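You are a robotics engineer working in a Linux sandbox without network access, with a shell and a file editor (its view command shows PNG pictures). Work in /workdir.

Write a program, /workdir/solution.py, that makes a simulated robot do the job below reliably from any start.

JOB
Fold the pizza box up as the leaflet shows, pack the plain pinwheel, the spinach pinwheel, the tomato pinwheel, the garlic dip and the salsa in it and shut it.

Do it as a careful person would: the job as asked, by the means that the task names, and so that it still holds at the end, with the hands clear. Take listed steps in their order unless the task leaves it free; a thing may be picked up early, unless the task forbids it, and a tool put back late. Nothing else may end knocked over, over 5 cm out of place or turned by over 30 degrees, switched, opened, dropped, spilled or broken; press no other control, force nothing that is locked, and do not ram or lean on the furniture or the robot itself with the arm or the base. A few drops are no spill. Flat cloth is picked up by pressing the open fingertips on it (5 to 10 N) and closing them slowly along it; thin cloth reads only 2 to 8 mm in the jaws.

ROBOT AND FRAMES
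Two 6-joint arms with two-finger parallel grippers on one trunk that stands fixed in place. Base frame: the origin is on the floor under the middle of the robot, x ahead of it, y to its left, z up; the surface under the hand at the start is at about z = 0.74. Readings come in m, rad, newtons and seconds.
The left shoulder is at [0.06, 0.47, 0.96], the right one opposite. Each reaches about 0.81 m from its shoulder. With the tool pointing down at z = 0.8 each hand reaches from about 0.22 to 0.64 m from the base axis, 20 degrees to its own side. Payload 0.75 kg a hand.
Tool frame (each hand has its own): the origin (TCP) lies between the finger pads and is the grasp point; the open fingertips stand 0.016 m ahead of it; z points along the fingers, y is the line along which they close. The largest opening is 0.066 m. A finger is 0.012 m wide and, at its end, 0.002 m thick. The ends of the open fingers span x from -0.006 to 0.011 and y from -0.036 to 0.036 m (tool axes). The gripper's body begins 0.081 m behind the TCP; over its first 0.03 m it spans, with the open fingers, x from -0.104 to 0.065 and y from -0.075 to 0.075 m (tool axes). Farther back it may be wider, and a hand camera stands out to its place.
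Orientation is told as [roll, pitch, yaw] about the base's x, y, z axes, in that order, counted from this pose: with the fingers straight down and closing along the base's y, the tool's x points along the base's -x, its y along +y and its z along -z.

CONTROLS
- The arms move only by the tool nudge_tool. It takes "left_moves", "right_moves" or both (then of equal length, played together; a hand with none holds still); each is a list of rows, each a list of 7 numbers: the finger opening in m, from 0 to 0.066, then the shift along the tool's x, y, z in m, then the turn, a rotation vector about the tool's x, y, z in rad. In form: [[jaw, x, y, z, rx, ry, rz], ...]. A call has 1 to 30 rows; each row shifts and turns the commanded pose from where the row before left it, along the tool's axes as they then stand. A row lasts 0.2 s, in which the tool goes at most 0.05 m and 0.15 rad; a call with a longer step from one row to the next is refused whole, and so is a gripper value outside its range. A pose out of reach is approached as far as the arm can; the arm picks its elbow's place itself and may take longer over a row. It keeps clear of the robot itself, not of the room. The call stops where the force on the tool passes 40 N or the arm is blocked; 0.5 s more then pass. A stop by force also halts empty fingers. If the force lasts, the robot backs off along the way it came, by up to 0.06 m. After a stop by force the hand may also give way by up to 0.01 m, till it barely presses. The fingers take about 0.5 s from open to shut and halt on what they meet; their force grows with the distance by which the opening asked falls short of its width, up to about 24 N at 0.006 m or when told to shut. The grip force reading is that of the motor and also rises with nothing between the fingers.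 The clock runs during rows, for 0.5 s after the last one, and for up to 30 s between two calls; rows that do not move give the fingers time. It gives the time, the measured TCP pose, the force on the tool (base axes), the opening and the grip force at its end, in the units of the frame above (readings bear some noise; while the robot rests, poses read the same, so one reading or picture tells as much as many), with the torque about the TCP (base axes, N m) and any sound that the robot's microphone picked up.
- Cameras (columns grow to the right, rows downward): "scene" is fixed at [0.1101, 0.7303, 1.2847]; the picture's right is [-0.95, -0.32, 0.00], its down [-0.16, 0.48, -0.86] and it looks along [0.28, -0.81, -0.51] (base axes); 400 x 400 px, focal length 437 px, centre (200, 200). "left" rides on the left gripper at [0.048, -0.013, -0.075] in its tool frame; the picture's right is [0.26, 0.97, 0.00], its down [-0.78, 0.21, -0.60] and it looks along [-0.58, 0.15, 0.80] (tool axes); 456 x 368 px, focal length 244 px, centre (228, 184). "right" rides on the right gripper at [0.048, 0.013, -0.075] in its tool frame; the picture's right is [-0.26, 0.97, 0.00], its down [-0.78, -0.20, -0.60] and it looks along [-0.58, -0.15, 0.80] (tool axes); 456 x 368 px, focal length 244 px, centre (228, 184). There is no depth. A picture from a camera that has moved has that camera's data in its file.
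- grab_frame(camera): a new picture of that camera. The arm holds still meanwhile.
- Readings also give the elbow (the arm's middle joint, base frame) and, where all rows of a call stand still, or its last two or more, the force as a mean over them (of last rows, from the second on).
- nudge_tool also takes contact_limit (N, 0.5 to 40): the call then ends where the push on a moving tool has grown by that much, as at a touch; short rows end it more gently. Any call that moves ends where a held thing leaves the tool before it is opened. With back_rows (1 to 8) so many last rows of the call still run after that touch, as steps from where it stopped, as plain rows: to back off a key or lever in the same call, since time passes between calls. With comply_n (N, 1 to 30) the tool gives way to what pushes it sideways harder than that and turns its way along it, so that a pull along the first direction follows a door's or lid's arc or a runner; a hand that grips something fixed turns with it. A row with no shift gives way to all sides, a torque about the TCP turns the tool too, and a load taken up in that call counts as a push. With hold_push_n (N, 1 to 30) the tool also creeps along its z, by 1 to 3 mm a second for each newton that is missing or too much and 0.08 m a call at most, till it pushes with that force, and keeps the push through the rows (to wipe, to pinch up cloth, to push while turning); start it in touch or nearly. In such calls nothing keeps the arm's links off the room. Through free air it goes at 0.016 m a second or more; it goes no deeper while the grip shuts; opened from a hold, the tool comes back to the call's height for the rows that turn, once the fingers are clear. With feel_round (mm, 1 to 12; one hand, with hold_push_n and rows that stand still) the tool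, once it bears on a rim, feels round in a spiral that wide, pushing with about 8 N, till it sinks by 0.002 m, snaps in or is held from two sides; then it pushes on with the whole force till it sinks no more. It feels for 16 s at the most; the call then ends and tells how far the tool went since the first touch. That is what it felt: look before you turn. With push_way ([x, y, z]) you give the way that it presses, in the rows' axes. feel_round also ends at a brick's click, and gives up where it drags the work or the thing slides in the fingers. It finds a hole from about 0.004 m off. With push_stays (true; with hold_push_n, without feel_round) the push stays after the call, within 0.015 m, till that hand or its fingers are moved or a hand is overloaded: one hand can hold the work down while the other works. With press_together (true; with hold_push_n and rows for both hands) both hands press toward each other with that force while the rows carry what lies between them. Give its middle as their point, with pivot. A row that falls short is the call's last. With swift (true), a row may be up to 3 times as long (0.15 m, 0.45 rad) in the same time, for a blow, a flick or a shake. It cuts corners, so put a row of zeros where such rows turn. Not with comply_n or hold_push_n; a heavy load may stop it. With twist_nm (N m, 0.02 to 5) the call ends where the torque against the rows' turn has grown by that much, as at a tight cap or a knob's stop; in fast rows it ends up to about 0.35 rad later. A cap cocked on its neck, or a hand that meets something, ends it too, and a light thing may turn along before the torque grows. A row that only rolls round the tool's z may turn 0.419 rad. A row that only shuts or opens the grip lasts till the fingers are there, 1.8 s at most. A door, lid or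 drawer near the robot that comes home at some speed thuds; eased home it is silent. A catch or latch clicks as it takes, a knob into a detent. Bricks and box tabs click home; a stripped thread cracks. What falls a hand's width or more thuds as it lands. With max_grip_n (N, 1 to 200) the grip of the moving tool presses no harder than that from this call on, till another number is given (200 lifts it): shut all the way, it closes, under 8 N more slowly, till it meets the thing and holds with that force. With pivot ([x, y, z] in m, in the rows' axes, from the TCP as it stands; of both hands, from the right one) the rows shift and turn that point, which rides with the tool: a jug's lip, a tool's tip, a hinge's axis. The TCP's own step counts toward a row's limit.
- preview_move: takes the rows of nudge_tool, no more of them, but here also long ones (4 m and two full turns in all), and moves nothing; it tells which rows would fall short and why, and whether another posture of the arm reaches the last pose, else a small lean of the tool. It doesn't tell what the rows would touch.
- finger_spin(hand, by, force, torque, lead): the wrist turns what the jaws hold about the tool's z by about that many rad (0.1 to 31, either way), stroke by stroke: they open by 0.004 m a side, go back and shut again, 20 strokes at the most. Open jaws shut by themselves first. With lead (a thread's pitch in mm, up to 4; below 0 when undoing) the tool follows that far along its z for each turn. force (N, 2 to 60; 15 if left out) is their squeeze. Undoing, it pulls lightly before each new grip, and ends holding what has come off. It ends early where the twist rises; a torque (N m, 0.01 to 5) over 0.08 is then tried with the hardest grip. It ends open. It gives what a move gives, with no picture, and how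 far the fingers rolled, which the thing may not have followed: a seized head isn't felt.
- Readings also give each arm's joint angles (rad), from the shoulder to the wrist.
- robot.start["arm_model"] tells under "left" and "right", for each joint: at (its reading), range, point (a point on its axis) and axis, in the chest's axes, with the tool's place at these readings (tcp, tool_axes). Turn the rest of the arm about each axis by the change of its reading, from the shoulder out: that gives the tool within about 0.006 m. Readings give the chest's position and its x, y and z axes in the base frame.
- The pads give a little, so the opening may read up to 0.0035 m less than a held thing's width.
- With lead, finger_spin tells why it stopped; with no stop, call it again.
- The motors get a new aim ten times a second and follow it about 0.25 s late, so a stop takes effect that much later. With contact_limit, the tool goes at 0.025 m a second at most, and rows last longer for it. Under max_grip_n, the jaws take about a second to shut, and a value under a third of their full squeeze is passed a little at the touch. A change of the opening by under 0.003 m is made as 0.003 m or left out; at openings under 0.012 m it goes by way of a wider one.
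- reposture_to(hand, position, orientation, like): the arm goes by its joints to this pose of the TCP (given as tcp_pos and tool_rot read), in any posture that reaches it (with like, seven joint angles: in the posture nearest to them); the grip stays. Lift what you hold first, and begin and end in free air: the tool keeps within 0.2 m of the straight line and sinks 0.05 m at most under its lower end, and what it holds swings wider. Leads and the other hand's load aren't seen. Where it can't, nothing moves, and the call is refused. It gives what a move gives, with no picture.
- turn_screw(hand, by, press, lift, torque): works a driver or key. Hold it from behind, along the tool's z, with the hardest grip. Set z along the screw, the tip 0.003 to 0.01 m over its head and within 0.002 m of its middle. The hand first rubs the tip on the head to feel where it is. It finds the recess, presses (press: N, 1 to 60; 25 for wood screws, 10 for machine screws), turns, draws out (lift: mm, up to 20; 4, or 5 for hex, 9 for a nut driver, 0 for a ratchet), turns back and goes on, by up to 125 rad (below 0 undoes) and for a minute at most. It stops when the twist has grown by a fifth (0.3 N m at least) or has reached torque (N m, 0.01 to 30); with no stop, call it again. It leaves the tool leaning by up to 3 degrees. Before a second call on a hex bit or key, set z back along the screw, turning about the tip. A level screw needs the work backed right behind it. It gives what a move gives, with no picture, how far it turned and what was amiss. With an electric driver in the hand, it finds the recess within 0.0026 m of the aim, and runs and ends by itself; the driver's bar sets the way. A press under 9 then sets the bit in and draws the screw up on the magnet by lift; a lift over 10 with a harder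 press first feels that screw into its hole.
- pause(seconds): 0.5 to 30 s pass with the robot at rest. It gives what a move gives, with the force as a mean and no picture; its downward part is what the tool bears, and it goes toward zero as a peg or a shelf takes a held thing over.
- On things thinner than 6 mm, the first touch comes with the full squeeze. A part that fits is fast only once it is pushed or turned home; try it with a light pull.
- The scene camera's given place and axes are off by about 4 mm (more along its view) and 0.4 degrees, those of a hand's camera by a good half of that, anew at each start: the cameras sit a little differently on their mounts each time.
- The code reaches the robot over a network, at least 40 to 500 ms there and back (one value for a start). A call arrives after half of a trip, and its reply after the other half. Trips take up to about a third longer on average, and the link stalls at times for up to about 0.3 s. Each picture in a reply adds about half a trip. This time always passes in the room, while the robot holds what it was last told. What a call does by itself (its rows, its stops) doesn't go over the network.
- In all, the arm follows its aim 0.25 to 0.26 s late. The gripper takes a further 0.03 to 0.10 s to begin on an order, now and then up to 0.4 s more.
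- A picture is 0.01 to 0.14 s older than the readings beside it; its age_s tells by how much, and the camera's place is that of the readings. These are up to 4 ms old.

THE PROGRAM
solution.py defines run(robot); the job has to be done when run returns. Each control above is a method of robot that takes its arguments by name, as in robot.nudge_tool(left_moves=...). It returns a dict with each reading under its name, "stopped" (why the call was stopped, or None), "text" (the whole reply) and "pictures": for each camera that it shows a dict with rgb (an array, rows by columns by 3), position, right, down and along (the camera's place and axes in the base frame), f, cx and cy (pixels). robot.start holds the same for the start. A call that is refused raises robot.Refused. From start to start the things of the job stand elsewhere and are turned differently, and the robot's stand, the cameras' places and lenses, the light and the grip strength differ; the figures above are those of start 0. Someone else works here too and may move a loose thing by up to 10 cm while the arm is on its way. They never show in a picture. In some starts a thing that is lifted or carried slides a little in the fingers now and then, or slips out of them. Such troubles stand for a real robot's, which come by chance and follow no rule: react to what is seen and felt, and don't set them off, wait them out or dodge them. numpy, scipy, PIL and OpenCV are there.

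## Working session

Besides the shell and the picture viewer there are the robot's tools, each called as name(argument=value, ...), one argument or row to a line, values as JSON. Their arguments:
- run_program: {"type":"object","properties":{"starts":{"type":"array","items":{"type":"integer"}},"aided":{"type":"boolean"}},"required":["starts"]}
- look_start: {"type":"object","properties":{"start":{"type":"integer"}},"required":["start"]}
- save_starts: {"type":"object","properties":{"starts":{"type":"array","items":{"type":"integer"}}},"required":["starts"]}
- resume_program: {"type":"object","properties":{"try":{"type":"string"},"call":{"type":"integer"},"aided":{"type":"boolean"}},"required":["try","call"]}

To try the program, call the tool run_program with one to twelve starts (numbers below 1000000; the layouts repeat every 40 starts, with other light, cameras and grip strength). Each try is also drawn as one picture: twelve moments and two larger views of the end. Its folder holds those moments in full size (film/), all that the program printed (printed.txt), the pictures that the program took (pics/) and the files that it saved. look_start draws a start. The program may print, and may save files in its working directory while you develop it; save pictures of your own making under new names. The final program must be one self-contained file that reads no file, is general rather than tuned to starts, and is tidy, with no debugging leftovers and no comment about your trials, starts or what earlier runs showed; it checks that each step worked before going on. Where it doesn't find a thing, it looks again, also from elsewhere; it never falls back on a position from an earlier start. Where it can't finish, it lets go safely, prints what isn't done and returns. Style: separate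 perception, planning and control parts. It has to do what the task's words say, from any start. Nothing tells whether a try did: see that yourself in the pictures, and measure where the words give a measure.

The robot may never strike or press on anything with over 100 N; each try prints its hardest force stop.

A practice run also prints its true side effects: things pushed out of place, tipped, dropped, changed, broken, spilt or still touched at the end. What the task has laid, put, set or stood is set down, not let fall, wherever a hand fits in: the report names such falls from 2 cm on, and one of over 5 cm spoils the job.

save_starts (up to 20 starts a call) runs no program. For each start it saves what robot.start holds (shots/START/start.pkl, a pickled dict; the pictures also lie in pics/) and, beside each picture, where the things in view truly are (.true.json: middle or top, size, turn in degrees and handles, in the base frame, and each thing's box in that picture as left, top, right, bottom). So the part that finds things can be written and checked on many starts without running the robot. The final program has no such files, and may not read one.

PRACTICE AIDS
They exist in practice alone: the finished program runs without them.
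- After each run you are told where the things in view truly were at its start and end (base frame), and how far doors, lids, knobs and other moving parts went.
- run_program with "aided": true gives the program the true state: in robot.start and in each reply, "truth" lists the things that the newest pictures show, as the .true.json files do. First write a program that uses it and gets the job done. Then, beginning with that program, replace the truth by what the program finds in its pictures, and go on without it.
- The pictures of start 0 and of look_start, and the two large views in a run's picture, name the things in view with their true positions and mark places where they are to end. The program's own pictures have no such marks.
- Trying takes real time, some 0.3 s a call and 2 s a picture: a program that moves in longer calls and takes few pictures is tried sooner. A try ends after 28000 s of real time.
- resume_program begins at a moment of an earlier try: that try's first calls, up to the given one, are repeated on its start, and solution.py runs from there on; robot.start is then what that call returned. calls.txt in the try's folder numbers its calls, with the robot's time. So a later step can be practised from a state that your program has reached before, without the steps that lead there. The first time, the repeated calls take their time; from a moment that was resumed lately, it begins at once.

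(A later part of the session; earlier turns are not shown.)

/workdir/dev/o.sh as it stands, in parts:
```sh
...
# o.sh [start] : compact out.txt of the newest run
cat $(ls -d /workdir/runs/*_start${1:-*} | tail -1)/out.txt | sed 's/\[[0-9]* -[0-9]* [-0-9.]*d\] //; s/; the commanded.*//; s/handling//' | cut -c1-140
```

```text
truly, at the start (base frame, m): pizza box middle [0.351, -0.083, 0.741], turned -179.0 degrees; plain pinwheel middle [0.496, 0.286, 0.754], turned -86.0 degrees; pizza box inside top [0.352, -0.085, 0.743], turned -179.0 degrees; spinach pinwheel middle [0.411, 0.281, 0.754], turned -17.0 degrees; tomato pinwheel middle [0.327, 0.276, 0.754], turned 54.0 degrees; garlic dip middle [0.461, 0.202, 0.754], turned 94.0 degrees; salsa middle [0.372, 0.196, 0.754], turned 93.0 degrees; pizza box front wall middle [0.348, 0.043, 0.741], turned to -0.0 degrees (shut 90.0, open 0.0); pizza box wall top middle [0.348, 0.071, 0.741], turned to -0.0 degrees (shut 90.0, open 0.0); pizza box inner wall middle [0.347, 0.099, 0.741], turned to 0.0 degrees (shut 90.0, open 0.0); small orange t-shirt middle [0.372, 0.518, 0.772], its own corners (two of the hem, then the upper outer ends) [[0.451, 0.523, 0.741], [0.379, 0.515, 0.741], [0.323, 0.617, 0.741], [0.427, 0.441, 0.741]], the middle of its top edge [0.288, 0.541, 0.745], 20% lying open; pizza box left side middle [0.473, -0.08, 0.741], turned to 0.0 degrees (shut 90.0, open 0.0); pizza box right side middle [0.23, -0.086, 0.741], turned to 0.0 degrees (shut 90.0, open 0.0); pizza box left front ear middle [0.469, 0.048, 0.741], turned to -0.0 degrees (shut 90.0, open 0.0); pizza box right front ear middle [0.227, 0.042, 0.741], turned to -0.0 degrees (shut 90.0, open 0.0); black serving tray middle [0.414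, 0.24, 0.746], turned 94.0 degrees
truly, at the end (base frame, m): pizza box middle [0.395, -0.166, 0.742], turned 176.0 degrees; plain pinwheel middle [0.496, 0.286, 0.754], turned -86.0 degrees; pizza box inside top [0.395, -0.167, 0.743], turned 176.0 degrees; spinach pinwheel middle [0.411, 0.281, 0.754], turned -17.0 degrees; tomato pinwheel middle [0.327, 0.276, 0.754], turned 54.0 degrees; garlic dip middle [0.461, 0.202, 0.754], turned 94.0 degrees; salsa middle [0.372, 0.196, 0.754], turned 93.0 degrees; pizza box wall top middle [0.403, -0.067, 0.792], turned to 71.8 degrees (shut 90.0, open 0.0); pizza box right front ear middle [0.335, -0.062, 0.767], turned to 89.5 degrees (shut 90.0, open 0.0); pizza box inner wall middle [0.403, -0.073, 0.769], turned to 101.5 degrees (shut 90.0, open 0.0); pizza box front wall middle [0.403, -0.064, 0.766], turned to 89.2 degrees (shut 90.0, open 0.0); pizza box right side middle [0.299, -0.158, 0.766], turned to 88.2 degrees (shut 90.0, open 0.0); pizza box left front ear middle [0.471, -0.073, 0.767], turned to 89.5 degrees (shut 90.0, open 0.0); pizza box left side middle [0.492, -0.173, 0.766], turned to 88.5 degrees (shut 90.0, open 0.0); pizza box right back ear middle [0.287, -0.283, 0.766], turned to -2.7 degrees (shut 90.0, open 0.0); pizza box back wall middle [0.386, -0.292, 0.742], turned to -0.1 degrees (shut 90.0, open 0.0)
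truly, parts that move: pizza box front wall turns from 90 (shut) to 0 (open) degrees: -0 at the start, -0.1 to 92.7 on the way, 89.2 at the end; pizza box wall top turns from 90 (shut) to 0 (open) degrees: -0 at the start, -0 to 97.3 on the way, 71.8 at the end; pizza box inner wall turns from 90 (shut) to 0 (open) degrees: 0 at the start, 0 to 109.1 on the way, 101.5 at the end; pizza box left side turns from 90 (shut) to 0 (open) degrees: 0 at the start, -0.9 to 144.4 on the way, 88.5 at the end; pizza box right side turns from 90 (shut) to 0 (open) degrees: 0 at the start, -0.1 to 142.6 on the way, 88.2 at the end; pizza box left front ear turns from 90 (shut) to 0 (open) degrees: -0 at the start, -19.1 to 142.6 on the way, 89.5 at the end; pizza box right front ear turns from 90 (shut) to 0 (open) degrees: -0 at the start, -13.9 to 147.5 on the way, 89.5 at the end; pizza box back wall turns from 90 (shut) to 0 (open) degrees: -0 at the start, -2.9 to 0.9 on the way, -0.1 at the end

start 3: the program ran to its end; ended at 1227 s after 472 calls; force stops 5, the hardest at 45 N; side effects: pizza box inner is still touched; picture: runs/064_start3/film.png
truly, at the start (base frame, m): pizza box middle [0.381, -0.163, 0.741], turned -169.0 degrees; plain pinwheel middle [0.525, 0.194, 0.754], turned -84.0 degrees; pizza box inside top [0.382, -0.165, 0.743], turned -169.0 degrees; spinach pinwheel middle [0.44, 0.184, 0.754], turned -14.0 degrees; tomato pinwheel middle [0.356, 0.175, 0.754], turned 56.0 degrees; garlic dip middle [0.494, 0.108, 0.754], turned 96.0 degrees; salsa middle [0.404, 0.098, 0.754], turned 96.0 degrees; black serving tray middle [0.445, 0.144, 0.746], turned 96.0 degrees; pizza box front wall middle [0.357, -0.039, 0.741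], turned to -0.0 degrees (shut 90.0, open 0.0); pizza box left side middle [0.5, -0.139, 0.741], turned to 0.0 degrees (shut 90.0, open 0.0); pizza box wall top middle [0.352, -0.012, 0.741], turned to -0.0 degrees (shut 90.0, open 0.0); pizza box left front ear middle [0.475, -0.014, 0.741], turned to -0.0 degrees (shut 90.0, open 0.0); pizza box inner wall middle [0.346, 0.015, 0.741], turned to 0.0 degrees (shut 90.0, open 0.0); pizza box back wall middle [0.406, -0.287, 0.741], turned to -0.0 degrees (shut 90.0, open 0.0); pizza box left back ear middle [0.525, -0.263, 0.741], turned to 0.0 degrees (shut 90.0, open 0.0); small orange t-shirt middle [0.422, 0.418, 0.772], its own corners (two of the hem, then the upper outer ends) [[0.501, 0.423, 0.741], [0.429, 0.415, 0.741], [0.373, 0.517, 0.741], [0.477, 0.341, 0.741]], the middle of its top edge [0.338, 0.441, 0.745], 20% lying open
truly, at the end (base frame, m): pizza box middle [0.345, -0.176, 0.742], turned 180.0 degrees; plain pinwheel middle [0.524, 0.204, 0.754], turned -87.0 degrees; pizza box inside top [0.345, -0.178, 0.743], turned 180.0 degrees; spinach pinwheel middle [0.439, 0.198, 0.754], turned -17.0 degrees; tomato pinwheel middle [0.354, 0.192, 0.754], turned 53.0 degrees; garlic dip middle [0.489, 0.119, 0.754], turned 93.0 degrees; salsa middle [0.399, 0.113, 0.754], turned 94.0 degrees; pizza box right front ear middle [0.278, -0.077, 0.766], turned to 89.3 degrees (shut 90.0, open 0.0); pizza box inner wall middle [0.345, -0.063, 0.786], turned to 59.7 degrees (shut 90.0, open 0.0); pizza box front wall middle [0.345, -0.056, 0.758], turned to 41.1 degrees (shut 90.0, open 0.0); pizza box wall top middle [0.346, -0.038, 0.777], turned to 64.4 degrees (shut 90.0, open 0.0); pizza box right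 side middle [0.248, -0.176, 0.766], turned to 90.2 degrees (shut 90.0, open 0.0); pizza box left side middle [0.441, -0.177, 0.766], turned to 90.6 degrees (shut 90.0, open 0.0); pizza box left front ear middle [0.412, -0.077, 0.766], turned to 87.5 degrees (shut 90.0, open 0.0); pizza box back wall middle [0.344, -0.302, 0.742], turned to -0.0 degrees (shut 90.0, open 0.0); pizza box left back ear middle [0.442, -0.302, 0.766], turned to -2.5 degrees (shut 90.0, open 0.0)
truly, parts that move: pizza box front wall turns from 90 (shut) to 0 (open) degrees: -0 at the start, -0 to 92.2 on the way, 41.1 at the end; pizza box left side turns from 90 (shut) to 0 (open) degrees: 0 at the start, -0.1 to 145.4 on the way, 90.6 at the end; pizza box wall top turns from 90 (shut) to 0 (open) degrees: -0 at the start, -0 to 92.9 on the way, 64.4 at the end; pizza box left front ear turns from 90 (shut) to 0 (open) degrees: -0 at the start, -21.5 to 143.3 on the way, 87.5 at the end; pizza box inner wall turns from 90 (shut) to 0 (open) degrees: 0 at the start, 0 to 105.5 on the way, 59.7 at the end; pizza box back wall turns from 90 (shut) to 0 (open) degrees: -0 at the start, -3 to 0.7 on the way, -0 at the end; pizza box left back ear turns from 90 (shut) to 0 (open) degrees: 0 at the start, -22.8 to 47 on the way, -2.5 at the end; pizza box right side turns from 90 (shut) to 0 (open) degrees: 0 at the start, -0.1 to 143.6 on the way, 90.2 at the end

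start 4: the program ran to its end; ended at 1429 s after 481 calls; force stops 0; side effects: none; picture: runs/064_start4/film.png
truly, at the start (base frame, m): pizza box middle [0.362, -0.012, 0.741], turned -179.0 degrees; plain pinwheel middle [0.312, 0.239, 0.754], turned 93.0 degrees; pizza box inside top [0.362, -0.014, 0.743], turned -179.0 degrees; spinach pinwheel middle [0.397, 0.243, 0.754], turned 163.0 degrees; tomato pinwheel middle [0.482, 0.247, 0.754], turned -127.0 degrees; garlic dip middle [0.348, 0.323, 0.754], turned -87.0 degrees; salsa middle [0.438, 0.327, 0.754], turned -87.0 degrees; pizza box front wall middle [0.36, 0.114, 0.741], turned to -0.0 degrees (shut 90.0, open 0.0); pizza box right side middle [0.241, -0.015, 0.741], turned to 0.0 degrees (shut 90.0, open 0.0); pizza box wall top middle [0.36, 0.142, 0.741], turned to -0.0 degrees (shut 90.0, open 0.0); pizza box left side middle [0.484, -0.01, 0.741], turned to 0.0 degrees (shut 90.0, open 0.0); pizza box back wall middle [0.365, -0.139, 0.741], turned to -0.0 degrees (shut 90.0, open 0.0); pizza box inner wall middle [0.359, 0.169, 0.741], turned to 0.0 degrees (shut 90.0, open 0.0); pizza box left front ear middle [0.481, 0.117, 0.741], turned to -0.0 degrees (shut 90.0, open 0.0); pizza box left back ear middle [0.485, -0.136, 0.741], turned to 0.0 degrees (shut 90.0, open 0.0); small orange t-shirt middle [0.422, 0.568, 0.772], its own corners (two of the hem, then the upper outer ends) [[0.501, 0.573, 0.741], [0.429, 0.565, 0.741], [0.373, 0.667, 0.741], [0.477, 0.491, 0.741]], the middle of its top edge [0.338, 0.591, 0.745], 20% lying open
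truly, at the end (base frame, m): pizza box middle [0.382, -0.105, 0.741], turned 180.0 degrees; plain pinwheel middle [0.312, 0.239, 0.754], turned 93.0 degrees; pizza box inside top [0.382, -0.107, 0.743], turned 180.0 degrees; spinach pinwheel middle [0.397, 0.243, 0.754], turned 163.0 degrees; tomato pinwheel middle [0.482, 0.247, 0.754], turned -127.0 degrees; garlic dip middle [0.348, 0.323, 0.754], turned -87.0 degrees; salsa middle [0.438, 0.327, 0.754], turned -87.0 degrees; pizza box wall top middle [0.382, -0.007, 0.791], turned to 78.2 degrees (shut 90.0, open 0.0); pizza box lid flap middle [0.381, -0.437, 0.827], turned to 82.6 degrees (shut 90.0, open 0.0); pizza box inner wall middle [0.382, -0.01, 0.768], turned to 100.7 degrees (shut 90.0, open 0.0); pizza box front wall middle [0.382, -0.003, 0.766], turned to 89.6 degrees (shut 90.0, open 0.0); pizza box left front ear middle [0.45, -0.007, 0.766], turned to 89.6 degrees (shut 90.0, open 0.0); pizza box right side middle [0.285, -0.105, 0.766], turned to 88.6 degrees (shut 90.0, open 0.0); pizza box left side middle [0.479, -0.105, 0.766], turned to 89.2 degrees (shut 90.0, open 0.0); pizza box lid middle [0.381, -0.346, 0.783], turned to -6.8 degrees (shut 90.0, open 0.0); pizza box left lid wing middle [0.475, -0.345, 0.802], turned to 83.9 degrees (shut 90.0, open 0.0)
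truly, parts that move: pizza box front wall turns from 90 (shut) to 0 (open) degrees: -0 at the start, -0 to 92.6 on the way, 89.6 at the end; pizza box right side turns from 90 (shut) to 0 (open) degrees: 0 at the start, -0.1 to 143.4 on the way, 88.6 at the end; pizza box wall top turns from 90 (shut) to 0 (open) degrees: -0 at the start, -0 to 94 on the way, 78.2 at the end; pizza box left side turns from 90 (shut) to 0 (open) degrees: 0 at the start, -1 to 144.9 on the way, 89.2 at the end; pizza box back wall turns from 90 (shut) to 0 (open) degrees: -0 at the start, -2.9 to 71.9 on the way, 21.1 at the end; pizza box inner wall turns from 90 (shut) to 0 (open) degrees: 0 at the start, 0 to 110.5 on the way, 100.7 at the end; pizza box left front ear turns from 90 (shut) to 0 (open) degrees: -0 at the start, -20.2 to 140.2 on the way, 89.6 at the end; pizza box left back ear turns from 90 (shut) to 0 (open) degrees: 0 at the start, -21.3 to 145 on the way, 84.7 at the end

start 6: the program ran to its end; ended at 1113 s after 441 calls; force stops 2, the hardest at 40 N; side effects: none; picture: runs/064_start6/film.png
truly, at the start (base frame, m): pizza box middle [0.291, -0.165, 0.741], turned 160.0 degrees; plain pinwheel middle [0.31, 0.107, 0.754], turned 96.0 degrees; pizza box inside top [0.291, -0.166, 0.743], turned 160.0 degrees; spinach pinwheel middle [0.394, 0.115, 0.754], turned 166.0 degrees; tomato pinwheel middle [0.479, 0.124, 0.754], turned -124.0 degrees; garlic dip middle [0.341, 0.192, 0.754], turned -84.0 degrees; salsa middle [0.431, 0.201, 0.754], turned -84.0 degrees; black serving tray middle [0.39, 0.156, 0.746], turned -84.0 degrees; small orange t-shirt middle [0.372, 0.368, 0.772], its own corners (two of the hem, then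 the upper outer ends) [[0.451, 0.373, 0.741], [0.379, 0.365, 0.741], [0.323, 0.467, 0.741], [0.427, 0.291, 0.741]], the middle of its top edge [0.288, 0.391, 0.745], 20% lying open; pizza box front wall middle [0.334, -0.046, 0.741], turned to -0.0 degrees (shut 90.0, open 0.0); pizza box wall top middle [0.343, -0.019, 0.741], turned to -0.0 degrees (shut 90.0, open 0.0); pizza box right front ear middle [0.22, -0.004, 0.741], turned to -0.0 degrees (shut 90.0, open 0.0); pizza box right side middle [0.177, -0.124, 0.741], turned to 0.0 degrees (shut 90.0, open 0.0); pizza box inner wall middle [0.352, 0.006, 0.741], turned to -0.0 degrees (shut 90.0, open 0.0); pizza box left front ear middle [0.448, -0.085, 0.741], turned to -0.0 degrees (shut 90.0, open 0.0); pizza box left side middle [0.405, -0.205, 0.741], turned to 0.0 degrees (shut 90.0, open 0.0)
truly, at the end (base frame, m): pizza box middle [0.378, -0.175, 0.742], turned 175.0 degrees; plain pinwheel middle [0.309, 0.115, 0.754], turned 94.0 degrees; pizza box inside top [0.378, -0.177, 0.743], turned 175.0 degrees; spinach pinwheel middle [0.394, 0.121, 0.754], turned 164.0 degrees; tomato pinwheel middle [0.478, 0.127, 0.754], turned -127.0 degrees; garlic dip middle [0.343, 0.2, 0.754], turned -86.0 degrees; salsa middle [0.433, 0.206, 0.754], turned -87.0 degrees; pizza box wall top middle [0.387, -0.077, 0.792], turned to 71.7 degrees (shut 90.0, open 0.0); pizza box inner wall middle [0.387, -0.083, 0.769], turned to 101.7 degrees (shut 90.0, open 0.0); pizza box front wall middle [0.387, -0.074, 0.766], turned to 89.3 degrees (shut 90.0, open 0.0); pizza box right side middle [0.281, -0.166, 0.766], turned to 88.3 degrees (shut 90.0, open 0.0); pizza box left front ear middle [0.455, -0.084, 0.767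], turned to 89.5 degrees (shut 90.0, open 0.0); pizza box left side middle [0.475, -0.184, 0.766], turned to 88.3 degrees (shut 90.0, open 0.0); pizza box right back ear middle [0.268, -0.291, 0.766], turned to -2.7 degrees (shut 90.0, open 0.0); pizza box back wall middle [0.366, -0.301, 0.742], turned to -0.1 degrees (shut 90.0, open 0.0); black serving tray middle [0.391, 0.163, 0.746], turned -87.0 degrees
truly, parts that move: pizza box front wall turns from 90 (shut) to 0 (open) degrees: -0 at the start, -0 to 92.4 on the way, 89.3 at the end; pizza box wall top turns from 90 (shut) to 0 (open) degrees: -0 at the start, -0 to 97.7 on the way, 71.7 at the end; pizza box right front ear turns from 90 (shut) to 0 (open) degrees: -0 at the start, -16.5 to 146 on the way, 89.5 at the end; pizza box right side turns from 90 (shut) to 0 (open) degrees: 0 at the start, -0.1 to 143.5 on the way, 88.3 at the end; pizza box inner wall turns from 90 (shut) to 0 (open) degrees: -0 at the start, -0 to 109 on the way, 101.7 at the end; pizza box left front ear turns from 90 (shut) to 0 (open) degrees: -0 at the start, -13.8 to 147.7 on the way, 89.5 at the end; pizza box left side turns from 90 (shut) to 0 (open) degrees: 0 at the start, -0.1 to 142.6 on the way, 88.3 at the end; pizza box back wall turns from 90 (shut) to 0 (open) degrees: -0 at the start, -8.5 to 0.9 on the way, -0.1 at the end

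start 8: the program ran to its end; ended at 977 s after 422 calls; force stops 0; side effects: none; picture: runs/064_start8/film.png
truly, at the start (base frame, m): pizza box middle [0.406, -0.125, 0.741], turned 177.0 degrees; plain pinwheel middle [0.316, 0.146, 0.754], turned 89.0 degrees; pizza box inside top [0.406, -0.127, 0.743], turned 177.0 degrees; spinach pinwheel middle [0.401, 0.145, 0.754], turned 159.0 degrees; tomato pinwheel middle [0.486, 0.144, 0.754], turned -131.0 degrees; garlic dip middle [0.357, 0.228, 0.754], turned -91.0 degrees; salsa middle [0.447, 0.227, 0.754], turned -91.0 degrees; small orange t-shirt middle [0.472, 0.418, 0.772], its own corners (two of the hem, then the upper outer ends) [[0.551, 0.423, 0.741], [0.479, 0.415, 0.741], [0.422, 0.517, 0.741], [0.527, 0.342, 0.741]], the middle of its top edge [0.388, 0.441, 0.745], 20% lying open; black serving tray middle [0.402, 0.186, 0.746], turned -91.0 degrees; pizza box right side middle [0.285, -0.118, 0.741], turned to 0.0 degrees (shut 90.0, open 0.0); pizza box right front ear middle [0.292, 0.009, 0.741], turned to -0.0 degrees (shut 90.0, open 0.0); pizza box front wall middle [0.413, 0.001, 0.741], turned to -0.0 degrees (shut 90.0, open 0.0); pizza box right back ear middle [0.278, -0.243, 0.741], turned to 0.0 degrees (shut 90.0, open 0.0); pizza box wall top middle [0.415, 0.029, 0.741], turned to -0.0 degrees (shut 90.0, open 0.0); pizza box inner wall middle [0.416, 0.056, 0.741], turned to 0.0 degrees (shut 90.0, open 0.0); pizza box back wall middle [0.398, -0.251, 0.741], turned to -0.0 degrees (shut 90.0, open 0.0)
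truly, at the end (base frame, m): pizza box middle [0.395, -0.153, 0.742], turned -180.0 degrees; plain pinwheel middle [0.316, 0.146, 0.754], turned 89.0 degrees; pizza box inside top [0.395, -0.155, 0.743], turned -180.0 degrees; spinach pinwheel middle [0.401, 0.145, 0.754], turned 159.0 degrees; tomato pinwheel middle [0.486, 0.144, 0.754], turned -131.0 degrees; garlic dip middle [0.357, 0.228, 0.754], turned -91.0 degrees; salsa middle [0.447, 0.227, 0.754], turned -91.0 degrees; pizza box wall top middle [0.395, -0.054, 0.792], turned to 71.5 degrees (shut 90.0, open 0.0); pizza box inner wall middle [0.395, -0.06, 0.769], turned to 102.0 degrees (shut 90.0, open 0.0); pizza box front wall middle [0.395, -0.051, 0.766], turned to 89.3 degrees (shut 90.0, open 0.0); pizza box right side middle [0.298, -0.154, 0.766], turned to 88.2 degrees (shut 90.0, open 0.0); pizza box left front ear middle [0.463, -0.054, 0.767], turned to 89.6 degrees (shut 90.0, open 0.0); pizza box left side middle [0.493, -0.153, 0.766], turned to 88.2 degrees (shut 90.0, open 0.0); pizza box back wall middle [0.396, -0.279, 0.742], turned to -0.1 degrees (shut 90.0, open 0.0); black serving tray middle [0.402, 0.186, 0.746], turned -91.0 degrees; pizza box left back ear middle [0.494, -0.278, 0.766], turned to -2.5 degrees (shut 90.0, open 0.0)
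truly, parts that move: pizza box right side turns from 90 (shut) to 0 (open) degrees: 0 at the start, -0.1 to 142.4 on the way, 88.2 at the end; pizza box right front ear turns from 90 (shut) to 0 (open) degrees: -0 at the start, -13.4 to 144.8 on the way, 89.5 at the end; pizza box front wall turns from 90 (shut) to 0 (open) degrees: -0 at the start, -0 to 92.6 on the way, 89.3 at the end; pizza box right back ear turns from 90 (shut) to 0 (open) degrees: 0 at the start, -16.3 to 54.3 on the way, -2.9 at the end; pizza box wall top turns from 90 (shut) to 0 (open) degrees: -0 at the start, -0 to 95.7 on the way, 71.5 at the end; pizza box inner wall turns from 90 (shut) to 0 (open) degrees: 0 at the start, 0 to 108.7 on the way, 102 at the end; pizza box back wall turns from 90 (shut) to 0 (open) degrees: -0 at the start, -5.6 to 0.8 on the way, -0.1 at the end; pizza box left side turns from 90 (shut) to 0 (open) degrees: 0 at the start, -0.1 to 142.3 on the way, 88.2 at the end

start 9: the program ran to its end; ended at 1369 s after 585 calls; force stops 1, the hardest at 40 N; side effects: none; picture: runs/064_start9/film.png
truly, at the start (base frame, m): pizza box middle [0.393, -0.234, 0.741], turned 164.0 degrees; plain pinwheel middle [0.582, 0.172, 0.754], turned -85.0 degrees; pizza box inside top [0.393, -0.235, 0.743], turned 164.0 degrees; spinach pinwheel middle [0.497, 0.165, 0.754], turned -15.0 degrees; tomato pinwheel middle [0.413, 0.157, 0.754], turned 55.0 degrees; garlic dip middle [0.549, 0.087, 0.754], turned 95.0 degrees; salsa middle [0.46, 0.079, 0.754], turned 95.0 degrees; black serving tray middle [0.501, 0.124, 0.746], turned 95.0 degrees; pizza box right front ear middle [0.311, -0.079, 0.741], turned to -0.0 degrees (shut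 90.0, open 0.0); pizza box inner wall middle [0.442, -0.059, 0.741], turned to 0.0 degrees (shut 90.0, open 0.0); pizza box right side middle [0.277, -0.201, 0.741], turned to 0.0 degrees (shut 90.0, open 0.0); pizza box wall top middle [0.435, -0.085, 0.741], turned to -0.0 degrees (shut 90.0, open 0.0); pizza box front wall middle [0.427, -0.112, 0.741], turned to -0.0 degrees (shut 90.0, open 0.0); small orange t-shirt middle [0.472, 0.368, 0.772], its own corners (two of the hem, then the upper outer ends) [[0.551, 0.373, 0.741], [0.479, 0.365, 0.741], [0.423, 0.467, 0.741], [0.527, 0.291, 0.741]], the middle of its top edge [0.388, 0.391, 0.745], 20% lying open; pizza box right back ear middle [0.243, -0.323, 0.741], turned to 0.0 degrees (shut 90.0, open 0.0); pizza box back wall middle [0.36, -0.355, 0.741], turned to -0.0 degrees (shut 90.0, open 0.0)
truly, at the end (base frame, m): pizza box middle [0.378, -0.099, 0.741], turned -180.0 degrees; plain pinwheel middle [0.416, -0.132, 0.753], turned 165.0 degrees; pizza box inside top [0.378, -0.101, 0.743], turned -180.0 degrees; spinach pinwheel middle [0.338, -0.136, 0.753], turned -150.0 degrees; tomato pinwheel middle [0.375, -0.091, 0.753], turned -73.0 degrees; garlic dip middle [0.414, -0.053, 0.753], turned 56.0 degrees; salsa middle [0.339, -0.052, 0.753], turned 71.0 degrees; small orange t-shirt middle [0.472, 0.368, 0.772], its own corners (two of the hem, then the upper outer ends) [[0.551, 0.373, 0.741], [0.479, 0.365, 0.741], [0.423, 0.467, 0.741], [0.527, 0.291, 0.741]], the middle of its top edge [0.388, 0.391, 0.745], 20% lying open; pizza box right back ear middle [0.309, -0.198, 0.766], turned to 89.6 degrees (shut 90.0, open 0.0)
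truly, parts that move: pizza box right front ear turns from 90 (shut) to 0 (open) degrees: -0 at the start, -17.4 to 146.2 on the way, 89.6 at the end; pizza box inner wall turns from 90 (shut) to 0 (open) degrees: 0 at the start, 0 to 103.5 on the way, 96.7 at the end; pizza box right side turns from 90 (shut) to 0 (open) degrees: 0 at the start, -0.1 to 143.8 on the way, 89.4 at the end; pizza box wall top turns from 90 (shut) to 0 (open) degrees: -0 at the start, -0 to 96.8 on the way, 82.4 at the end; pizza box front wall turns from 90 (shut) to 0 (open) degrees: -0 at the start, -0.1 to 92.6 on the way, 89.5 at the end; pizza box right back ear turns from 90 (shut) to 0 (open) degrees: 0 at the start, -19.7 to 141.3 on the way, 89.6 at the end; pizza box back wall turns from 90 (shut) to 0 (open) degrees: -0 at the start, -3 to 90.5 on the way, 90 at the end; pizza box left front ear turns from 90 (shut) to 0 (open) degrees: -0 at the start, -18.5 to 145.1 on the way, 89.9 at the end

start 10: the program ran to its end; ended at 839 s after 374 calls; force stops 1, the hardest at 43 N; side effects: pizza box roll is still touched; picture: runs/064_start10/film.png
truly, at the start (base frame, m): pizza box middle [0.335, -0.123, 0.741], turned -169.0 degrees; plain pinwheel middle [0.617, 0.255, 0.754], turned -80.0 degrees; pizza box inside top [0.335, -0.124, 0.743], turned -169.0 degrees; spinach pinwheel middle [0.533, 0.24, 0.754], turned -10.0 degrees; tomato pinwheel middle [0.449, 0.226, 0.754], turned 60.0 degrees; garlic dip middle [0.591, 0.167, 0.754], turned 100.0 degrees; salsa middle [0.503, 0.152, 0.754], turned 100.0 degrees; pizza box front wall middle [0.31, 0.001, 0.741], turned to -0.0 degrees (shut 90.0, open 0.0); pizza box wall top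 middle [0.304, 0.028, 0.741], turned to -0.0 degrees (shut 90.0, open 0.0); small orange t-shirt middle [0.422, 0.468, 0.772], its own corners (two of the hem, then the upper outer ends) [[0.501, 0.473, 0.741], [0.429, 0.465, 0.741], [0.373, 0.567, 0.741], [0.477, 0.391, 0.741]], the middle of its top edge [0.338, 0.491, 0.745], 20% lying open; pizza box left front ear middle [0.428, 0.026, 0.741], turned to -0.0 degrees (shut 90.0, open 0.0); pizza box inner wall middle [0.299, 0.055, 0.741], turned to 0.0 degrees (shut 90.0, open 0.0); pizza box left side middle [0.454, -0.099, 0.741], turned to 0.0 degrees (shut 90.0, open 0.0); black serving tray middle [0.54, 0.2, 0.746], turned 100.0 degrees; pizza box right front ear middle [0.191, -0.022, 0.741], turned to -0.0 degrees (shut 90.0, open 0.0); pizza box right side middle [0.216, -0.147, 0.741], turned to 0.0 degrees (shut 90.0, open 0.0)
truly, at the end (base frame, m): pizza box middle [0.375, -0.167, 0.742], turned -174.0 degrees; plain pinwheel middle [0.617, 0.255, 0.754], turned -80.0 degrees; pizza box inside top [0.375, -0.169, 0.743], turned -174.0 degrees; spinach pinwheel middle [0.533, 0.24, 0.754], turned -10.0 degrees; tomato pinwheel middle [0.449, 0.226, 0.754], turned 60.0 degrees; garlic dip middle [0.591, 0.167, 0.754], turned 100.0 degrees; salsa middle [0.503, 0.152, 0.754], turned 100.0 degrees; pizza box right front ear middle [0.295, -0.075, 0.768], turned to 86.1 degrees (shut 90.0, open 0.0); pizza box front wall middle [0.363, -0.051, 0.761], turned to 52.2 degrees (shut 90.0, open 0.0); pizza box wall top middle [0.361, -0.036, 0.784], turned to 30.6 degrees (shut 90.0, open 0.0); pizza box inner wall middle [0.363, -0.056, 0.798], turned to 69.5 degrees (shut 90.0, open 0.0); pizza box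 right side middle [0.277, -0.177, 0.766], turned to 85.4 degrees (shut 90.0, open 0.0); pizza box left front ear middle [0.433, -0.061, 0.768], turned to 87.8 degrees (shut 90.0, open 0.0); pizza box left side middle [0.473, -0.156, 0.766], turned to 86.0 degrees (shut 90.0, open 0.0); pizza box left back ear middle [0.487, -0.281, 0.766], turned to -2.4 degrees (shut 90.0, open 0.0); pizza box back wall middle [0.388, -0.292, 0.741], turned to -0.0 degrees (shut 90.0, open 0.0)
truly, parts that move: pizza box front wall turns from 90 (shut) to 0 (open) degrees: -0 at the start, -0 to 92.3 on the way, 52.2 at the end; pizza box wall top turns from 90 (shut) to 0 (open) degrees: -0 at the start, -0 to 94.1 on the way, 30.6 at the end; pizza box left front ear turns from 90 (shut) to 0 (open) degrees: -0 at the start, -18.9 to 147.6 on the way, 87.8 at the end; pizza box inner wall turns from 90 (shut) to 0 (open) degrees: 0 at the start, 0 to 118.8 on the way, 69.5 at the end; pizza box left side turns from 90 (shut) to 0 (open) degrees: 0 at the start, -0.8 to 144.4 on the way, 86 at the end; pizza box right front ear turns from 90 (shut) to 0 (open) degrees: -0 at the start, -15.4 to 144.6 on the way, 86.1 at the end; pizza box right side turns from 90 (shut) to 0 (open) degrees: 0 at the start, -0.1 to 143.3 on the way, 85.4 at the end; pizza box back wall turns from 90 (shut) to 0 (open) degrees: -0 at the start, -2.9 to 0.7 on the way, -0 at the end

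start 18: the program ran to its end; ended at 1010 s after 390 calls; force stops 0; side effects: none; picture: runs/064_start18/film.png
truly, at the start (base frame, m): pizza box middle [0.433, -0.258, 0.741], turned 179.0 degrees; plain pinwheel middle [0.314, 0.059, 0.754], turned 82.0 degrees; pizza box inside top [0.433, -0.259, 0.743], turned 179.0 degrees; spinach pinwheel middle [0.399, 0.048, 0.754], turned 152.0 degrees; tomato pinwheel middle [0.483, 0.037, 0.754], turned -138.0 degrees; garlic dip middle [0.365, 0.135, 0.754], turned -98.0 degrees; salsa middle [0.454, 0.123, 0.754], turned -98.0 degrees; black serving tray middle [0.404, 0.089, 0.746], turned -98.0 degrees; pizza box right front ear middle [0.315, -0.128, 0.741], turned to -0.0 degrees (shut 90.0, open 0.0); small orange t-shirt middle [0.422, 0.368, 0.772], its own corners (two of the hem, then the upper outer ends) [[0.501, 0.373, 0.741], [0.429, 0.365, 0.741], [0.373, 0.467, 0.741], [0.477, 0.291, 0.741]], the middle of its top edge [0.338, 0.391, 0.745], 20% lying open; pizza box right side middle [0.312, -0.255, 0.741], turned to 0.0 degrees (shut 90.0, open 0.0); pizza box front wall middle [0.436, -0.131, 0.741], turned to -0.0 degrees (shut 90.0, open 0.0); pizza box wall top middle [0.436, -0.104, 0.741], turned to -0.0 degrees (shut 90.0, open 0.0); pizza box inner wall middle [0.437, -0.076, 0.741], turned to 0.0 degrees (shut 90.0, open 0.0); pizza box right back ear middle [0.31, -0.381, 0.741], turned to 0.0 degrees (shut 90.0, open 0.0); pizza box left front ear middle [0.557, -0.133, 0.741], turned to -0.0 degrees (shut 90.0, open 0.0)
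truly, at the end (base frame, m): pizza box middle [0.376, -0.184, 0.742], turned 175.0 degrees; plain pinwheel middle [0.317, 0.075, 0.754], turned 86.0 degrees; pizza box inside top [0.376, -0.185, 0.743], turned 175.0 degrees; spinach pinwheel middle [0.402, 0.068, 0.754], turned 156.0 degrees; tomato pinwheel middle [0.487, 0.062, 0.754], turned -134.0 degrees; garlic dip middle [0.363, 0.153, 0.754], turned -94.0 degrees; salsa middle [0.453, 0.147, 0.754], turned -94.0 degrees; pizza box wall top middle [0.385, -0.085, 0.792], turned to 70.4 degrees (shut 90.0, open 0.0); pizza box right front ear middle [0.317, -0.08, 0.767], turned to 89.6 degrees (shut 90.0, open 0.0); pizza box inner wall middle [0.384, -0.091, 0.769], turned to 104.7 degrees (shut 90.0, open 0.0); pizza box front wall middle [0.385, -0.082, 0.766], turned to 89.4 degrees (shut 90.0, open 0.0); pizza box left front ear middle [0.453, -0.092, 0.767], turned to 89.6 degrees (shut 90.0, open 0.0); pizza box right side middle [0.279, -0.175, 0.766], turned to 88.3 degrees (shut 90.0, open 0.0); pizza box left side middle [0.473, -0.192, 0.766], turned to 88.3 degrees (shut 90.0, open 0.0); black serving tray middle [0.405, 0.109, 0.746], turned -94.0 degrees; pizza box right back ear middle [0.267, -0.3, 0.766], turned to -2.6 degrees (shut 90.0, open 0.0)
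truly, parts that move: pizza box right front ear turns from 90 (shut) to 0 (open) degrees: -0 at the start, -16 to 147.1 on the way, 89.6 at the end; pizza box right side turns from 90 (shut) to 0 (open) degrees: 0 at the start, -0.1 to 143.3 on the way, 88.3 at the end; pizza box front wall turns from 90 (shut) to 0 (open) degrees: -0 at the start, -0 to 92.1 on the way, 89.4 at the end; pizza box wall top turns from 90 (shut) to 0 (open) degrees: -0 at the start, -0 to 97.1 on the way, 70.4 at the end; pizza box inner wall turns from 90 (shut) to 0 (open) degrees: 0 at the start, 0 to 109 on the way, 104.7 at the end; pizza box right back ear turns from 90 (shut) to 0 (open) degrees: 0 at the start, -18.1 to 46.7 on the way, -2.6 at the end; pizza box left front ear turns from 90 (shut) to 0 (open) degrees: -0 at the start, -18.7 to 145 on the way, 89.6 at the end; pizza box right lid wing turns from 90 (shut) to 0 (open) degrees: 0 at the start, 0 to 1.4 on the way, 1.3 at the end

start 19: the program ran to its end; ended at 888 s after 425 calls; force stops 0; side effects: none; picture: runs/064_start19/film.png
truly, at the start (base frame, m): pizza box middle [0.352, -0.148, 0.741], turned 169.0 degrees; plain pinwheel middle [0.298, 0.127, 0.754], turned 83.0 degrees; pizza box inside top [0.352, -0.15, 0.743], turned 169.0 degrees; spinach pinwheel middle [0.383, 0.116, 0.754], turned 153.0 degrees; tomato pinwheel middle [0.467, 0.105, 0.754], turned -137.0 degrees; garlic dip middle [0.349, 0.203, 0.754], turned -97.0 degrees; salsa middle [0.438, 0.192, 0.754], turned -97.0 degrees; black serving tray middle [0.388, 0.157, 0.746], turned -97.0 degrees; pizza box right side middle [0.233, -0.124, 0.741], turned to 0.0 degrees (shut 90.0, open 0.0); small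 orange t-shirt middle [0.422, 0.418, 0.772], its own corners (two of the hem, then the upper outer ends) [[0.501, 0.423, 0.741], [0.429, 0.415, 0.741], [0.373, 0.517, 0.741], [0.477, 0.341, 0.741]], the middle of its top edge [0.338, 0.441, 0.745], 20% lying open; pizza box right front ear middle [0.259, 0.001, 0.741], turned to -0.0 degrees (shut 90.0, open 0.0); pizza box front wall middle [0.377, -0.024, 0.741], turned to -0.0 degrees (shut 90.0, open 0.0); pizza box wall top middle [0.382, 0.003, 0.741], turned to -0.0 degrees (shut 90.0, open 0.0); pizza box inner wall middle [0.388, 0.03, 0.741], turned to 0.0 degrees (shut 90.0, open 0.0); pizza box right back ear middle [0.208, -0.247, 0.741], turned to 0.0 degrees (shut 90.0, open 0.0); pizza box back wall middle [0.327, -0.272, 0.741], turned to -0.0 degrees (shut 90.0, open 0.0)
truly, at the end (base frame, m): pizza box middle [0.368, -0.171, 0.742], turned 176.0 degrees; plain pinwheel middle [0.298, 0.129, 0.754], turned 82.0 degrees; pizza box inside top [0.368, -0.172, 0.743], turned 176.0 degrees; spinach pinwheel middle [0.382, 0.118, 0.754], turned 152.0 degrees; tomato pinwheel middle [0.467, 0.106, 0.754], turned -138.0 degrees; garlic dip middle [0.349, 0.205, 0.754], turned -98.0 degrees; salsa middle [0.438, 0.193, 0.754], turned -98.0 degrees; pizza box wall top middle [0.375, -0.072, 0.792], turned to 70.5 degrees (shut 90.0, open 0.0); pizza box inner wall middle [0.375, -0.078, 0.769], turned to 104.5 degrees (shut 90.0, open 0.0); pizza box front wall middle [0.376, -0.069, 0.766], turned to 89.4 degrees (shut 90.0, open 0.0); pizza box right side middle [0.271, -0.163, 0.766], turned to 88.3 degrees (shut 90.0, open 0.0); pizza box left front ear middle [0.443, -0.078, 0.767], turned to 89.6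 degrees (shut 90.0, open 0.0); pizza box left side middle [0.465, -0.178, 0.766], turned to 88.3 degrees (shut 90.0, open 0.0); pizza box right back ear middle [0.259, -0.288, 0.766], turned to -3.0 degrees (shut 90.0, open 0.0); pizza box back wall middle [0.358, -0.297, 0.742], turned to -0.1 degrees (shut 90.0, open 0.0); black serving tray middle [0.388, 0.158, 0.746], turned -98.0 degrees
truly, parts that move: pizza box right side turns from 90 (shut) to 0 (open) degrees: 0 at the start, -0.1 to 142.8 on the way, 88.3 at the end; pizza box right front ear turns from 90 (shut) to 0 (open) degrees: -0 at the start, -14.2 to 146.5 on the way, 89.6 at the end; pizza box front wall turns from 90 (shut) to 0 (open) degrees: -0 at the start, -0 to 92.1 on the way, 89.4 at the end; pizza box wall top turns from 90 (shut) to 0 (open) degrees: -0 at the start, -0 to 97.1 on the way, 70.5 at the end; pizza box inner wall turns from 90 (shut) to 0 (open) degrees: 0 at the start, 0 to 109 on the way, 104.5 at the end; pizza box right back ear turns from 90 (shut) to 0 (open) degrees: 0 at the start, -17.2 to 54.3 on the way, -3 at the end; pizza box back wall turns from 90 (shut) to 0 (open) degrees: -0 at the start, -3.4 to 0.9 on the way, -0.1 at the end; pizza box left side turns from 90 (shut) to 0 (open) degrees: 0 at the start, 0 to 143.7 on the way, 88.3 at the end
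```

```bash
cd /workdir
for s in 56 8 19 45 9 41; do echo "=== $s"; sed -n '/DONE b/,/DONE c/p' runs/064_start$s/out.txt | grep -v "   #" | sed 's/; the commanded.*//; s/ FBE=-[0-9]//; s/ NBE=-[0-9]//; s/hold_down\[(0, -35.*66.0\]//' | cut -c1-170 | head -11 | tail -n +3; done
```

```text
=== 56
227 == handling[(near side, 30, 65, 1, 35, None), tip] hold_down[left, (0, 135, 1.3), 30, 100, 14] spare 14 t=654 [396 -166 -4.7d] FS=80 FFE=77 NS=84 NFE=82
248 == roll_over[40, -1, 27]  spare 9 t=726 [396 -165 -4.3d] FW=27 FS=80 FFE=80 NS=83 NFE=82
   STOP 277 stopped in row 1 (left hand): the held thing left the tool
   STOP 280 stopped in row 1 (left hand): the held thing left the tool
301 == hold_down[(0, 98, 52), 0, -90, 66.0]  spare 14 t=821 [395 -167 -4.4d] FW=90 WT=70 IW=109 FS=89 FFE=90 NS=88 NFE=90
310 == hold_down[(45, 98, 52), 0, -90, 66.0]  spare 14 t=852 [395 -167 -4.4d] FW=90 WT=70 IW=108 FS=89 FFE=90 NS=88 NFE=90
315 == hold_down[(-45, 98, 52), 0, -90, 66.0]  spare 14 t=861 [395 -166 -4.4d] FW=90 WT=70 IW=108 FS=89 FFE=90 NS=88 NFE=90
330 == hold_down[(0, 98, 52), 0, -90, 66.0]  spare 14 t=889 [395 -166 -4.4d] FW=90 WT=70 IW=107 FS=89 FFE=90 NS=88 NFE=90
335 == hold_down[(45, 98, 52), 0, -90, 66.0]  spare 14 t=901 [395 -167 -4.5d] FW=90 WT=70 IW=107 FS=89 FFE=90 NS=88 NFE=90
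=== 8
236 == handling[(near side, 30, 65, 1, 45, None), tip] hold_down[left, (0, 135, 1.3), 30, 100, 14] spare 14 t=601 [395 -152 -0.0d] FS=84 FFE=82 NS=83 NFE=80
257 == roll_over[15, -1, 27] hold_down[(30, -35, 1.3), 34, -90, 66.0] spare 8 t=666 [394 -153 0.5d] FW=27 FS=84 FFE=82 NS=81 NFE=80
305 == hold_down[(0, 98, 52), 0, -90, 66.0]  spare 14 t=752 [395 -154 0.4d] FW=90 WT=70 IW=109 FS=89 FFE=90 NS=89 NFE=90
312 == hold_down[(45, 98, 52), 0, -90, 66.0]  spare 14 t=774 [395 -154 0.5d] FW=90 WT=70 IW=108 FS=89 FFE=90 NS=89 NFE=90
317 == hold_down[(-45, 98, 52), 0, -90, 66.0]  spare 14 t=783 [395 -154 0.5d] FW=90 WT=70 IW=108 FS=89 FFE=90 NS=89 NFE=90
332 == hold_down[(0, 98, 52), 0, -90, 66.0]  spare 14 t=810 [395 -154 0.4d] FW=90 WT=70 IW=108 FS=89 FFE=90 NS=89 NFE=90
337 == hold_down[(45, 98, 52), 0, -90, 66.0]  spare 14 t=821 [395 -154 0.5d] FW=90 WT=70 IW=107 FS=89 FFE=90 NS=89 NFE=90
342 == hold_down[(-45, 98, 52), 0, -90, 66.0]  spare 14 t=830 [395 -154 0.3d] FW=90 WT=70 IW=107 FS=89 FFE=90 NS=89 NFE=90
357 == hold_down[(0, 98, 52), 0, -90, 66.0]  spare 14 t=852 [395 -154 0.3d] FW=90 WT=70 IW=107 FS=89 FFE=90 NS=89 NFE=90
=== 19
236 == handling[(far side, 30, -65, 1, -35, None), tip] hold_down[left, (0, 135, 1.3), 30, 100, 14] spare 14 t=554 [367 -172 -4.6d] FS=84 FFE=76 NS=84 NFE=82
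256 == roll_over[15, -1, 27] hold_down[(30, -35, 1.3), 34, -90, 66.0] spare 10 t=609 [369 -174 -4.4d] FW=27 FS=84 FFE=82 NS=83 NFE=82
   STOP 286 stopped in row 1 (left hand): the held thing left the tool
307 == hold_down[(0, 98, 52), 0, -90, 66.0]  spare 14 t=682 [369 -175 -4.4d] FW=90 WT=70 IW=108 FS=89 FFE=90 NS=89 NFE=90
315 == hold_down[(45, 98, 52), 0, -90, 66.0]  spare 14 t=706 [369 -174 -4.6d] FW=90 WT=70 IW=108 FS=89 FFE=90 NS=89 NFE=90
320 == hold_down[(-45, 98, 52), 0, -90, 66.0]  spare 14 t=713 [369 -174 -4.6d] FW=90 WT=70 IW=108 FS=89 FFE=90 NS=89 NFE=90
335 == hold_down[(0, 98, 52), 0, -90, 66.0]  spare 14 t=735 [369 -174 -4.5d] FW=90 WT=70 IW=107 FS=89 FFE=90 NS=89 NFE=90
340 == hold_down[(45, 98, 52), 0, -90, 66.0]  spare 14 t=746 [369 -174 -4.4d] FW=90 WT=70 IW=107 FS=89 FFE=90 NS=88 NFE=90
345 == hold_down[(-45, 98, 52), 0, -90, 66.0]  spare 14 t=754 [368 -173 -4.3d] FW=90 WT=70 IW=107 FS=89 FFE=90 NS=88 NFE=90
=== 45
229 == handling[(far side, 27, 0, 1, 0, 84), slide]  spare 14 t=542 [381 -176 -5.2d] FS=84 FFE=82 NS=82 NFE=80
237 == handling[(near side, 30, 65, 1, 35, None), tip] hold_down[left, (0, 135, 1.3), 30, 100, 14] spare 14 t=558 [383 -134 4.7d] FS=85 FFE=82 NS=82 NFE=80
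260 == roll_over[40, -1, 15] hold_down[(30, -35, 1.3), 34, -90, 66.0] spare 11 t=622 [383 -135 4.7d] FW=27 FS=84 FFE=83 NS=81 NFE=80
   STOP 290 stopped in row 1 (left hand): the held thing left the tool
   STOP 295 stopped in row 1 (left hand): the held thing left the tool
314 == hold_down[(0, 98, 52), 0, -90, 66.0]  spare 14 t=715 [383 -136 4.6d] FW=90 WT=76 IW=103 FS=89 FFE=90 NS=88 NFE=90
   !! 320 heard click, click
323 DONE c t=738 [383 -135 4.5d] FW=89 WT=92 IW=87 FS=89 FFE=90 NS=89 NFE=90 
=== 9
231 == handling[(near side, 30, 65, 1, 35, None), tip] hold_down[left, (0, 135, 1.3), 30, 100, 14] spare 9 t=547 [377 -156 0.0d] FS=84 FFE=80 NS=83 NFE=82
254 == roll_over[40, -1, 15] hold_down[(30, -35, 1.3), 34, -90, 66.0] spare 11 t=609 [375 -154 0.3d] FW=24 FS=83 FFE=82 NS=80 NFE=82
   STOP 282 stopped in row 1 (left hand): the held thing left the tool
   STOP 285 stopped in row 1 (left hand): the held thing left the tool
   STOP 290 stopped in row 1 (left hand): the held thing left the tool
   STOP 295 stopped in row 1 (left hand): the held thing left the tool
   !! 297 heard click, click
312 DONE c t=696 [374 -155 0.3d] FW=90 WT=80 IW=99 FS=89 FFE=90 NS=89 NFE=90 
=== 41
226 == handling[(near side, 30, 65, 1, 35, None), tip] hold_down[left, (0, 135, 1.3), 30, 100, 14] spare 14 t=576 [381 -134 4.3d] FS=84 FFE=82 NS=83 NFE=82
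247 == roll_over[40, -1, 15] hold_down[(30, -35, 1.3), 34, -90, 66.0] spare 14 t=641 [383 -134 3.8d] FW=28 FS=84 FFE=83 NS=81 NFE=82
   STOP 274 stopped in row 1 (left hand): the held thing left the tool
   STOP 284 stopped in row 1 (left hand): the held thing left the tool
300 == hold_down[(0, 98, 52), 0, -90, 66.0]  spare 14 t=728 [381 -134 3.7d] FW=90 WT=78 IW=101 FS=90 FFE=90 NS=90 NFE=90
   !! 306 heard click, click
309 DONE c t=751 [381 -134 3.7d] FW=89 WT=91 IW=88 FS=90 FFE=90 NS=89 NFE=90 
```

```bash
cd /workdir && for s in 13 3 10; do echo "=== $s"; sed -n '/DONE b/,/DONE c/p' runs/064_start$s/out.txt | sed 's/; the commanded.*//; s/ FBE=-[0-9]//; s/ NBE=-[0-9]//; s/(the readings.*//' | cut -c1-175 | head -14 | tail -n +3; done; echo == 4; tail -n 8 runs/064_start4/out.txt | cut -c1-170; grep -c FAIL tmp/sim1.txt; grep "FAIL\|!" tmp/sim1.txt
```

```text
=== 13
213 == handling[(near side, 30, 65, 1, 45, None), tip] hold_down[left, (0, 135, 1.3), 30, 100, 14] spare 5 t=582 [384 -162 -0.8d] FS=84 FFE=81 NS=81 NFE=82
237 == roll_over[40, -1, 15] hold_down[(30, -35, 1.3), 34, -90, 66.0] spare -1 t=650 [382 -161 -0.9d] FW=24 FS=84 FFE=82 NS=78 NFE=82
   STOP 265 stopped in row 1 (left hand): the held thing left the tool
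   STOP 268 stopped in row 1 (left hand): the held thing left the tool
   STOP 271 stopped in row 1 (left hand): the held thing left the tool
   STOP 274 stopped in row 1 (left hand): the held thing left the tool
   STOP 278 stopped in row 1 (left hand): the held thing left the tool
   STOP 280 stopped in row 1 (right hand): the force on the tool passed its limit at 40 N 
roll the front wall over: the left hand was stopped; trying again
295 == hold_down[(0, 98, 52), 0, -90, 66.0]  spare 14 t=768 [382 -159 -1.4d] FW=90 WT=70 IW=106 FS=89 FFE=90 NS=89 NFE=90
303 == hold_down[(45, 98, 52), 0, -90, 66.0]  spare 14 t=791 [383 -159 -1.5d] FW=90 WT=70 IW=106 FS=89 FFE=90 NS=89 NFE=90
308 == hold_down[(-45, 98, 52), 0, -90, 66.0]  spare 14 t=800 [383 -159 -1.6d] FW=90 WT=70 IW=105 FS=89 FFE=90 NS=89 NFE=90
=== 3
266 == handling[(far side, 30, -65, 1, -35, None), tip] hold_down[left, (0, 135, 1.3), 30, 100, 14] spare 14 t=735 [343 -174 -0.4d] FS=84 FFE=79 NS=83 NFE=83
289 == roll_over[40, -1, 15] hold_down[(30, -35, 1.3), 34, -90, 66.0] spare 7 t=804 [343 -174 -0.5d] FW=27 FS=82 FFE=81 NS=83 NFE=83
   STOP 317 stopped in row 2 (right hand): the force on the tool passed its limit at 45 N 
roll the front wall over: the left hand was stopped; trying again
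332 == roll_over[40, -1, 15] hold_down[(30, -35, 1.3), 34, -90, 66.0] spare 10 t=904 [344 -174 -0.6d] FW=52 WT=52 IW=26 FS=87 FFE=85 NS=86 NFE=88
   STOP 355 stopped in row 2 (left hand): the held thing left the tool
   STOP 362 stopped in row 1 (left hand): the held thing left the tool
   STOP 366 stopped in row 1 (left hand): the held thing left the tool
   STOP 370 stopped in row 1 (right hand): the force on the tool passed its limit at 40 N 
roll the front wall over: the left hand was stopped; trying again
383   #84 r uncl m70 s0.1 z0 err 7 2 -0.2d WT=70+14~3 IW=105-10~3
385 == hold_down[(0, 98, 52), 0, -90, 66.0]  spare 14 t=1007 [344 -175 -0.4d] FW=90 WT=70 IW=105 FS=89 FFE=90 NS=88 NFE=90
=== 10
224 == handling[(near side, 30, 65, 1, 35, None), tip] hold_down[left, (0, 135, 1.3), 30, 100, 14] spare 14 t=540 [375 -154 4.9d] FS=84 FFE=83 NS=83 NFE=80
248 == roll_over[40, -1, 15] hold_down[(30, -35, 1.3), 34, -90, 66.0] spare 8 t=609 [372 -150 5.6d] FW=27 FS=84 FFE=83 NS=81 NFE=81
   STOP 273 stopped in row 1 (left hand): the held thing left the tool
   STOP 280 stopped in row 1 (left hand): the held thing left the tool
   STOP 283 stopped in row 1 (left hand): the held thing left the tool
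   STOP 286 stopped in row 1 (left hand): the held thing left the tool
   STOP 287 stopped in row 1 (left hand): the held thing left the tool
   STOP 290 stopped in row 1 (left hand): the held thing left the tool
   STOP 293 stopped in row 1 (left hand): the held thing left the tool
   STOP 294 stopped in row 1 (left hand): the held thing left the tool
309 == roll_over[40, -1, 27] hold_down[(30, -35, 1.3), 34, -90, 66.0] spare 14 t=709 [372 -148 4.9d] FW=52 WT=51 IW=64 FS=86 FFE=88 NS=85 NFE=86
   STOP 337 stopped in row 1 (left hand): the held thing left the tool
== 4
fold the back wall up: there is no room for the hands; trying again
477 == lid_push[False, -30, 0] hold_down[left, (0, 10, 1.3), 32, 100, 66.0] spare -9 t=1363 [382 -105 -0.0d] BW=21 L=-7 FL=83 FBE=85 FWi=84 NBE=81 NWi=85
fold the back wall up: there is no room for the hands; trying again
479 == lid_push[False, -30, 0] hold_down[left, (0, 10, 1.3), 32, 100, 66.0] spare -9 t=1396 [382 -105 -0.0d] BW=21 L=-7 FL=83 FBE=85 FWi=84 NBE=81 NWi=85
fold the back wall up: there is no room for the hands; trying again
481 == lid_push[False, -30, 0] hold_down[left, (0, 10, 1.3), 32, 100, 66.0] spare -9 t=1428 [382 -105 -0.1d] BW=21 L=-7 FL=83 FBE=85 FWi=84 NBE=81 NWi=85
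fold the back wall up: there is no room for the hands; trying again
TROUBLE Trouble('could not fold the back wall up')
0
```

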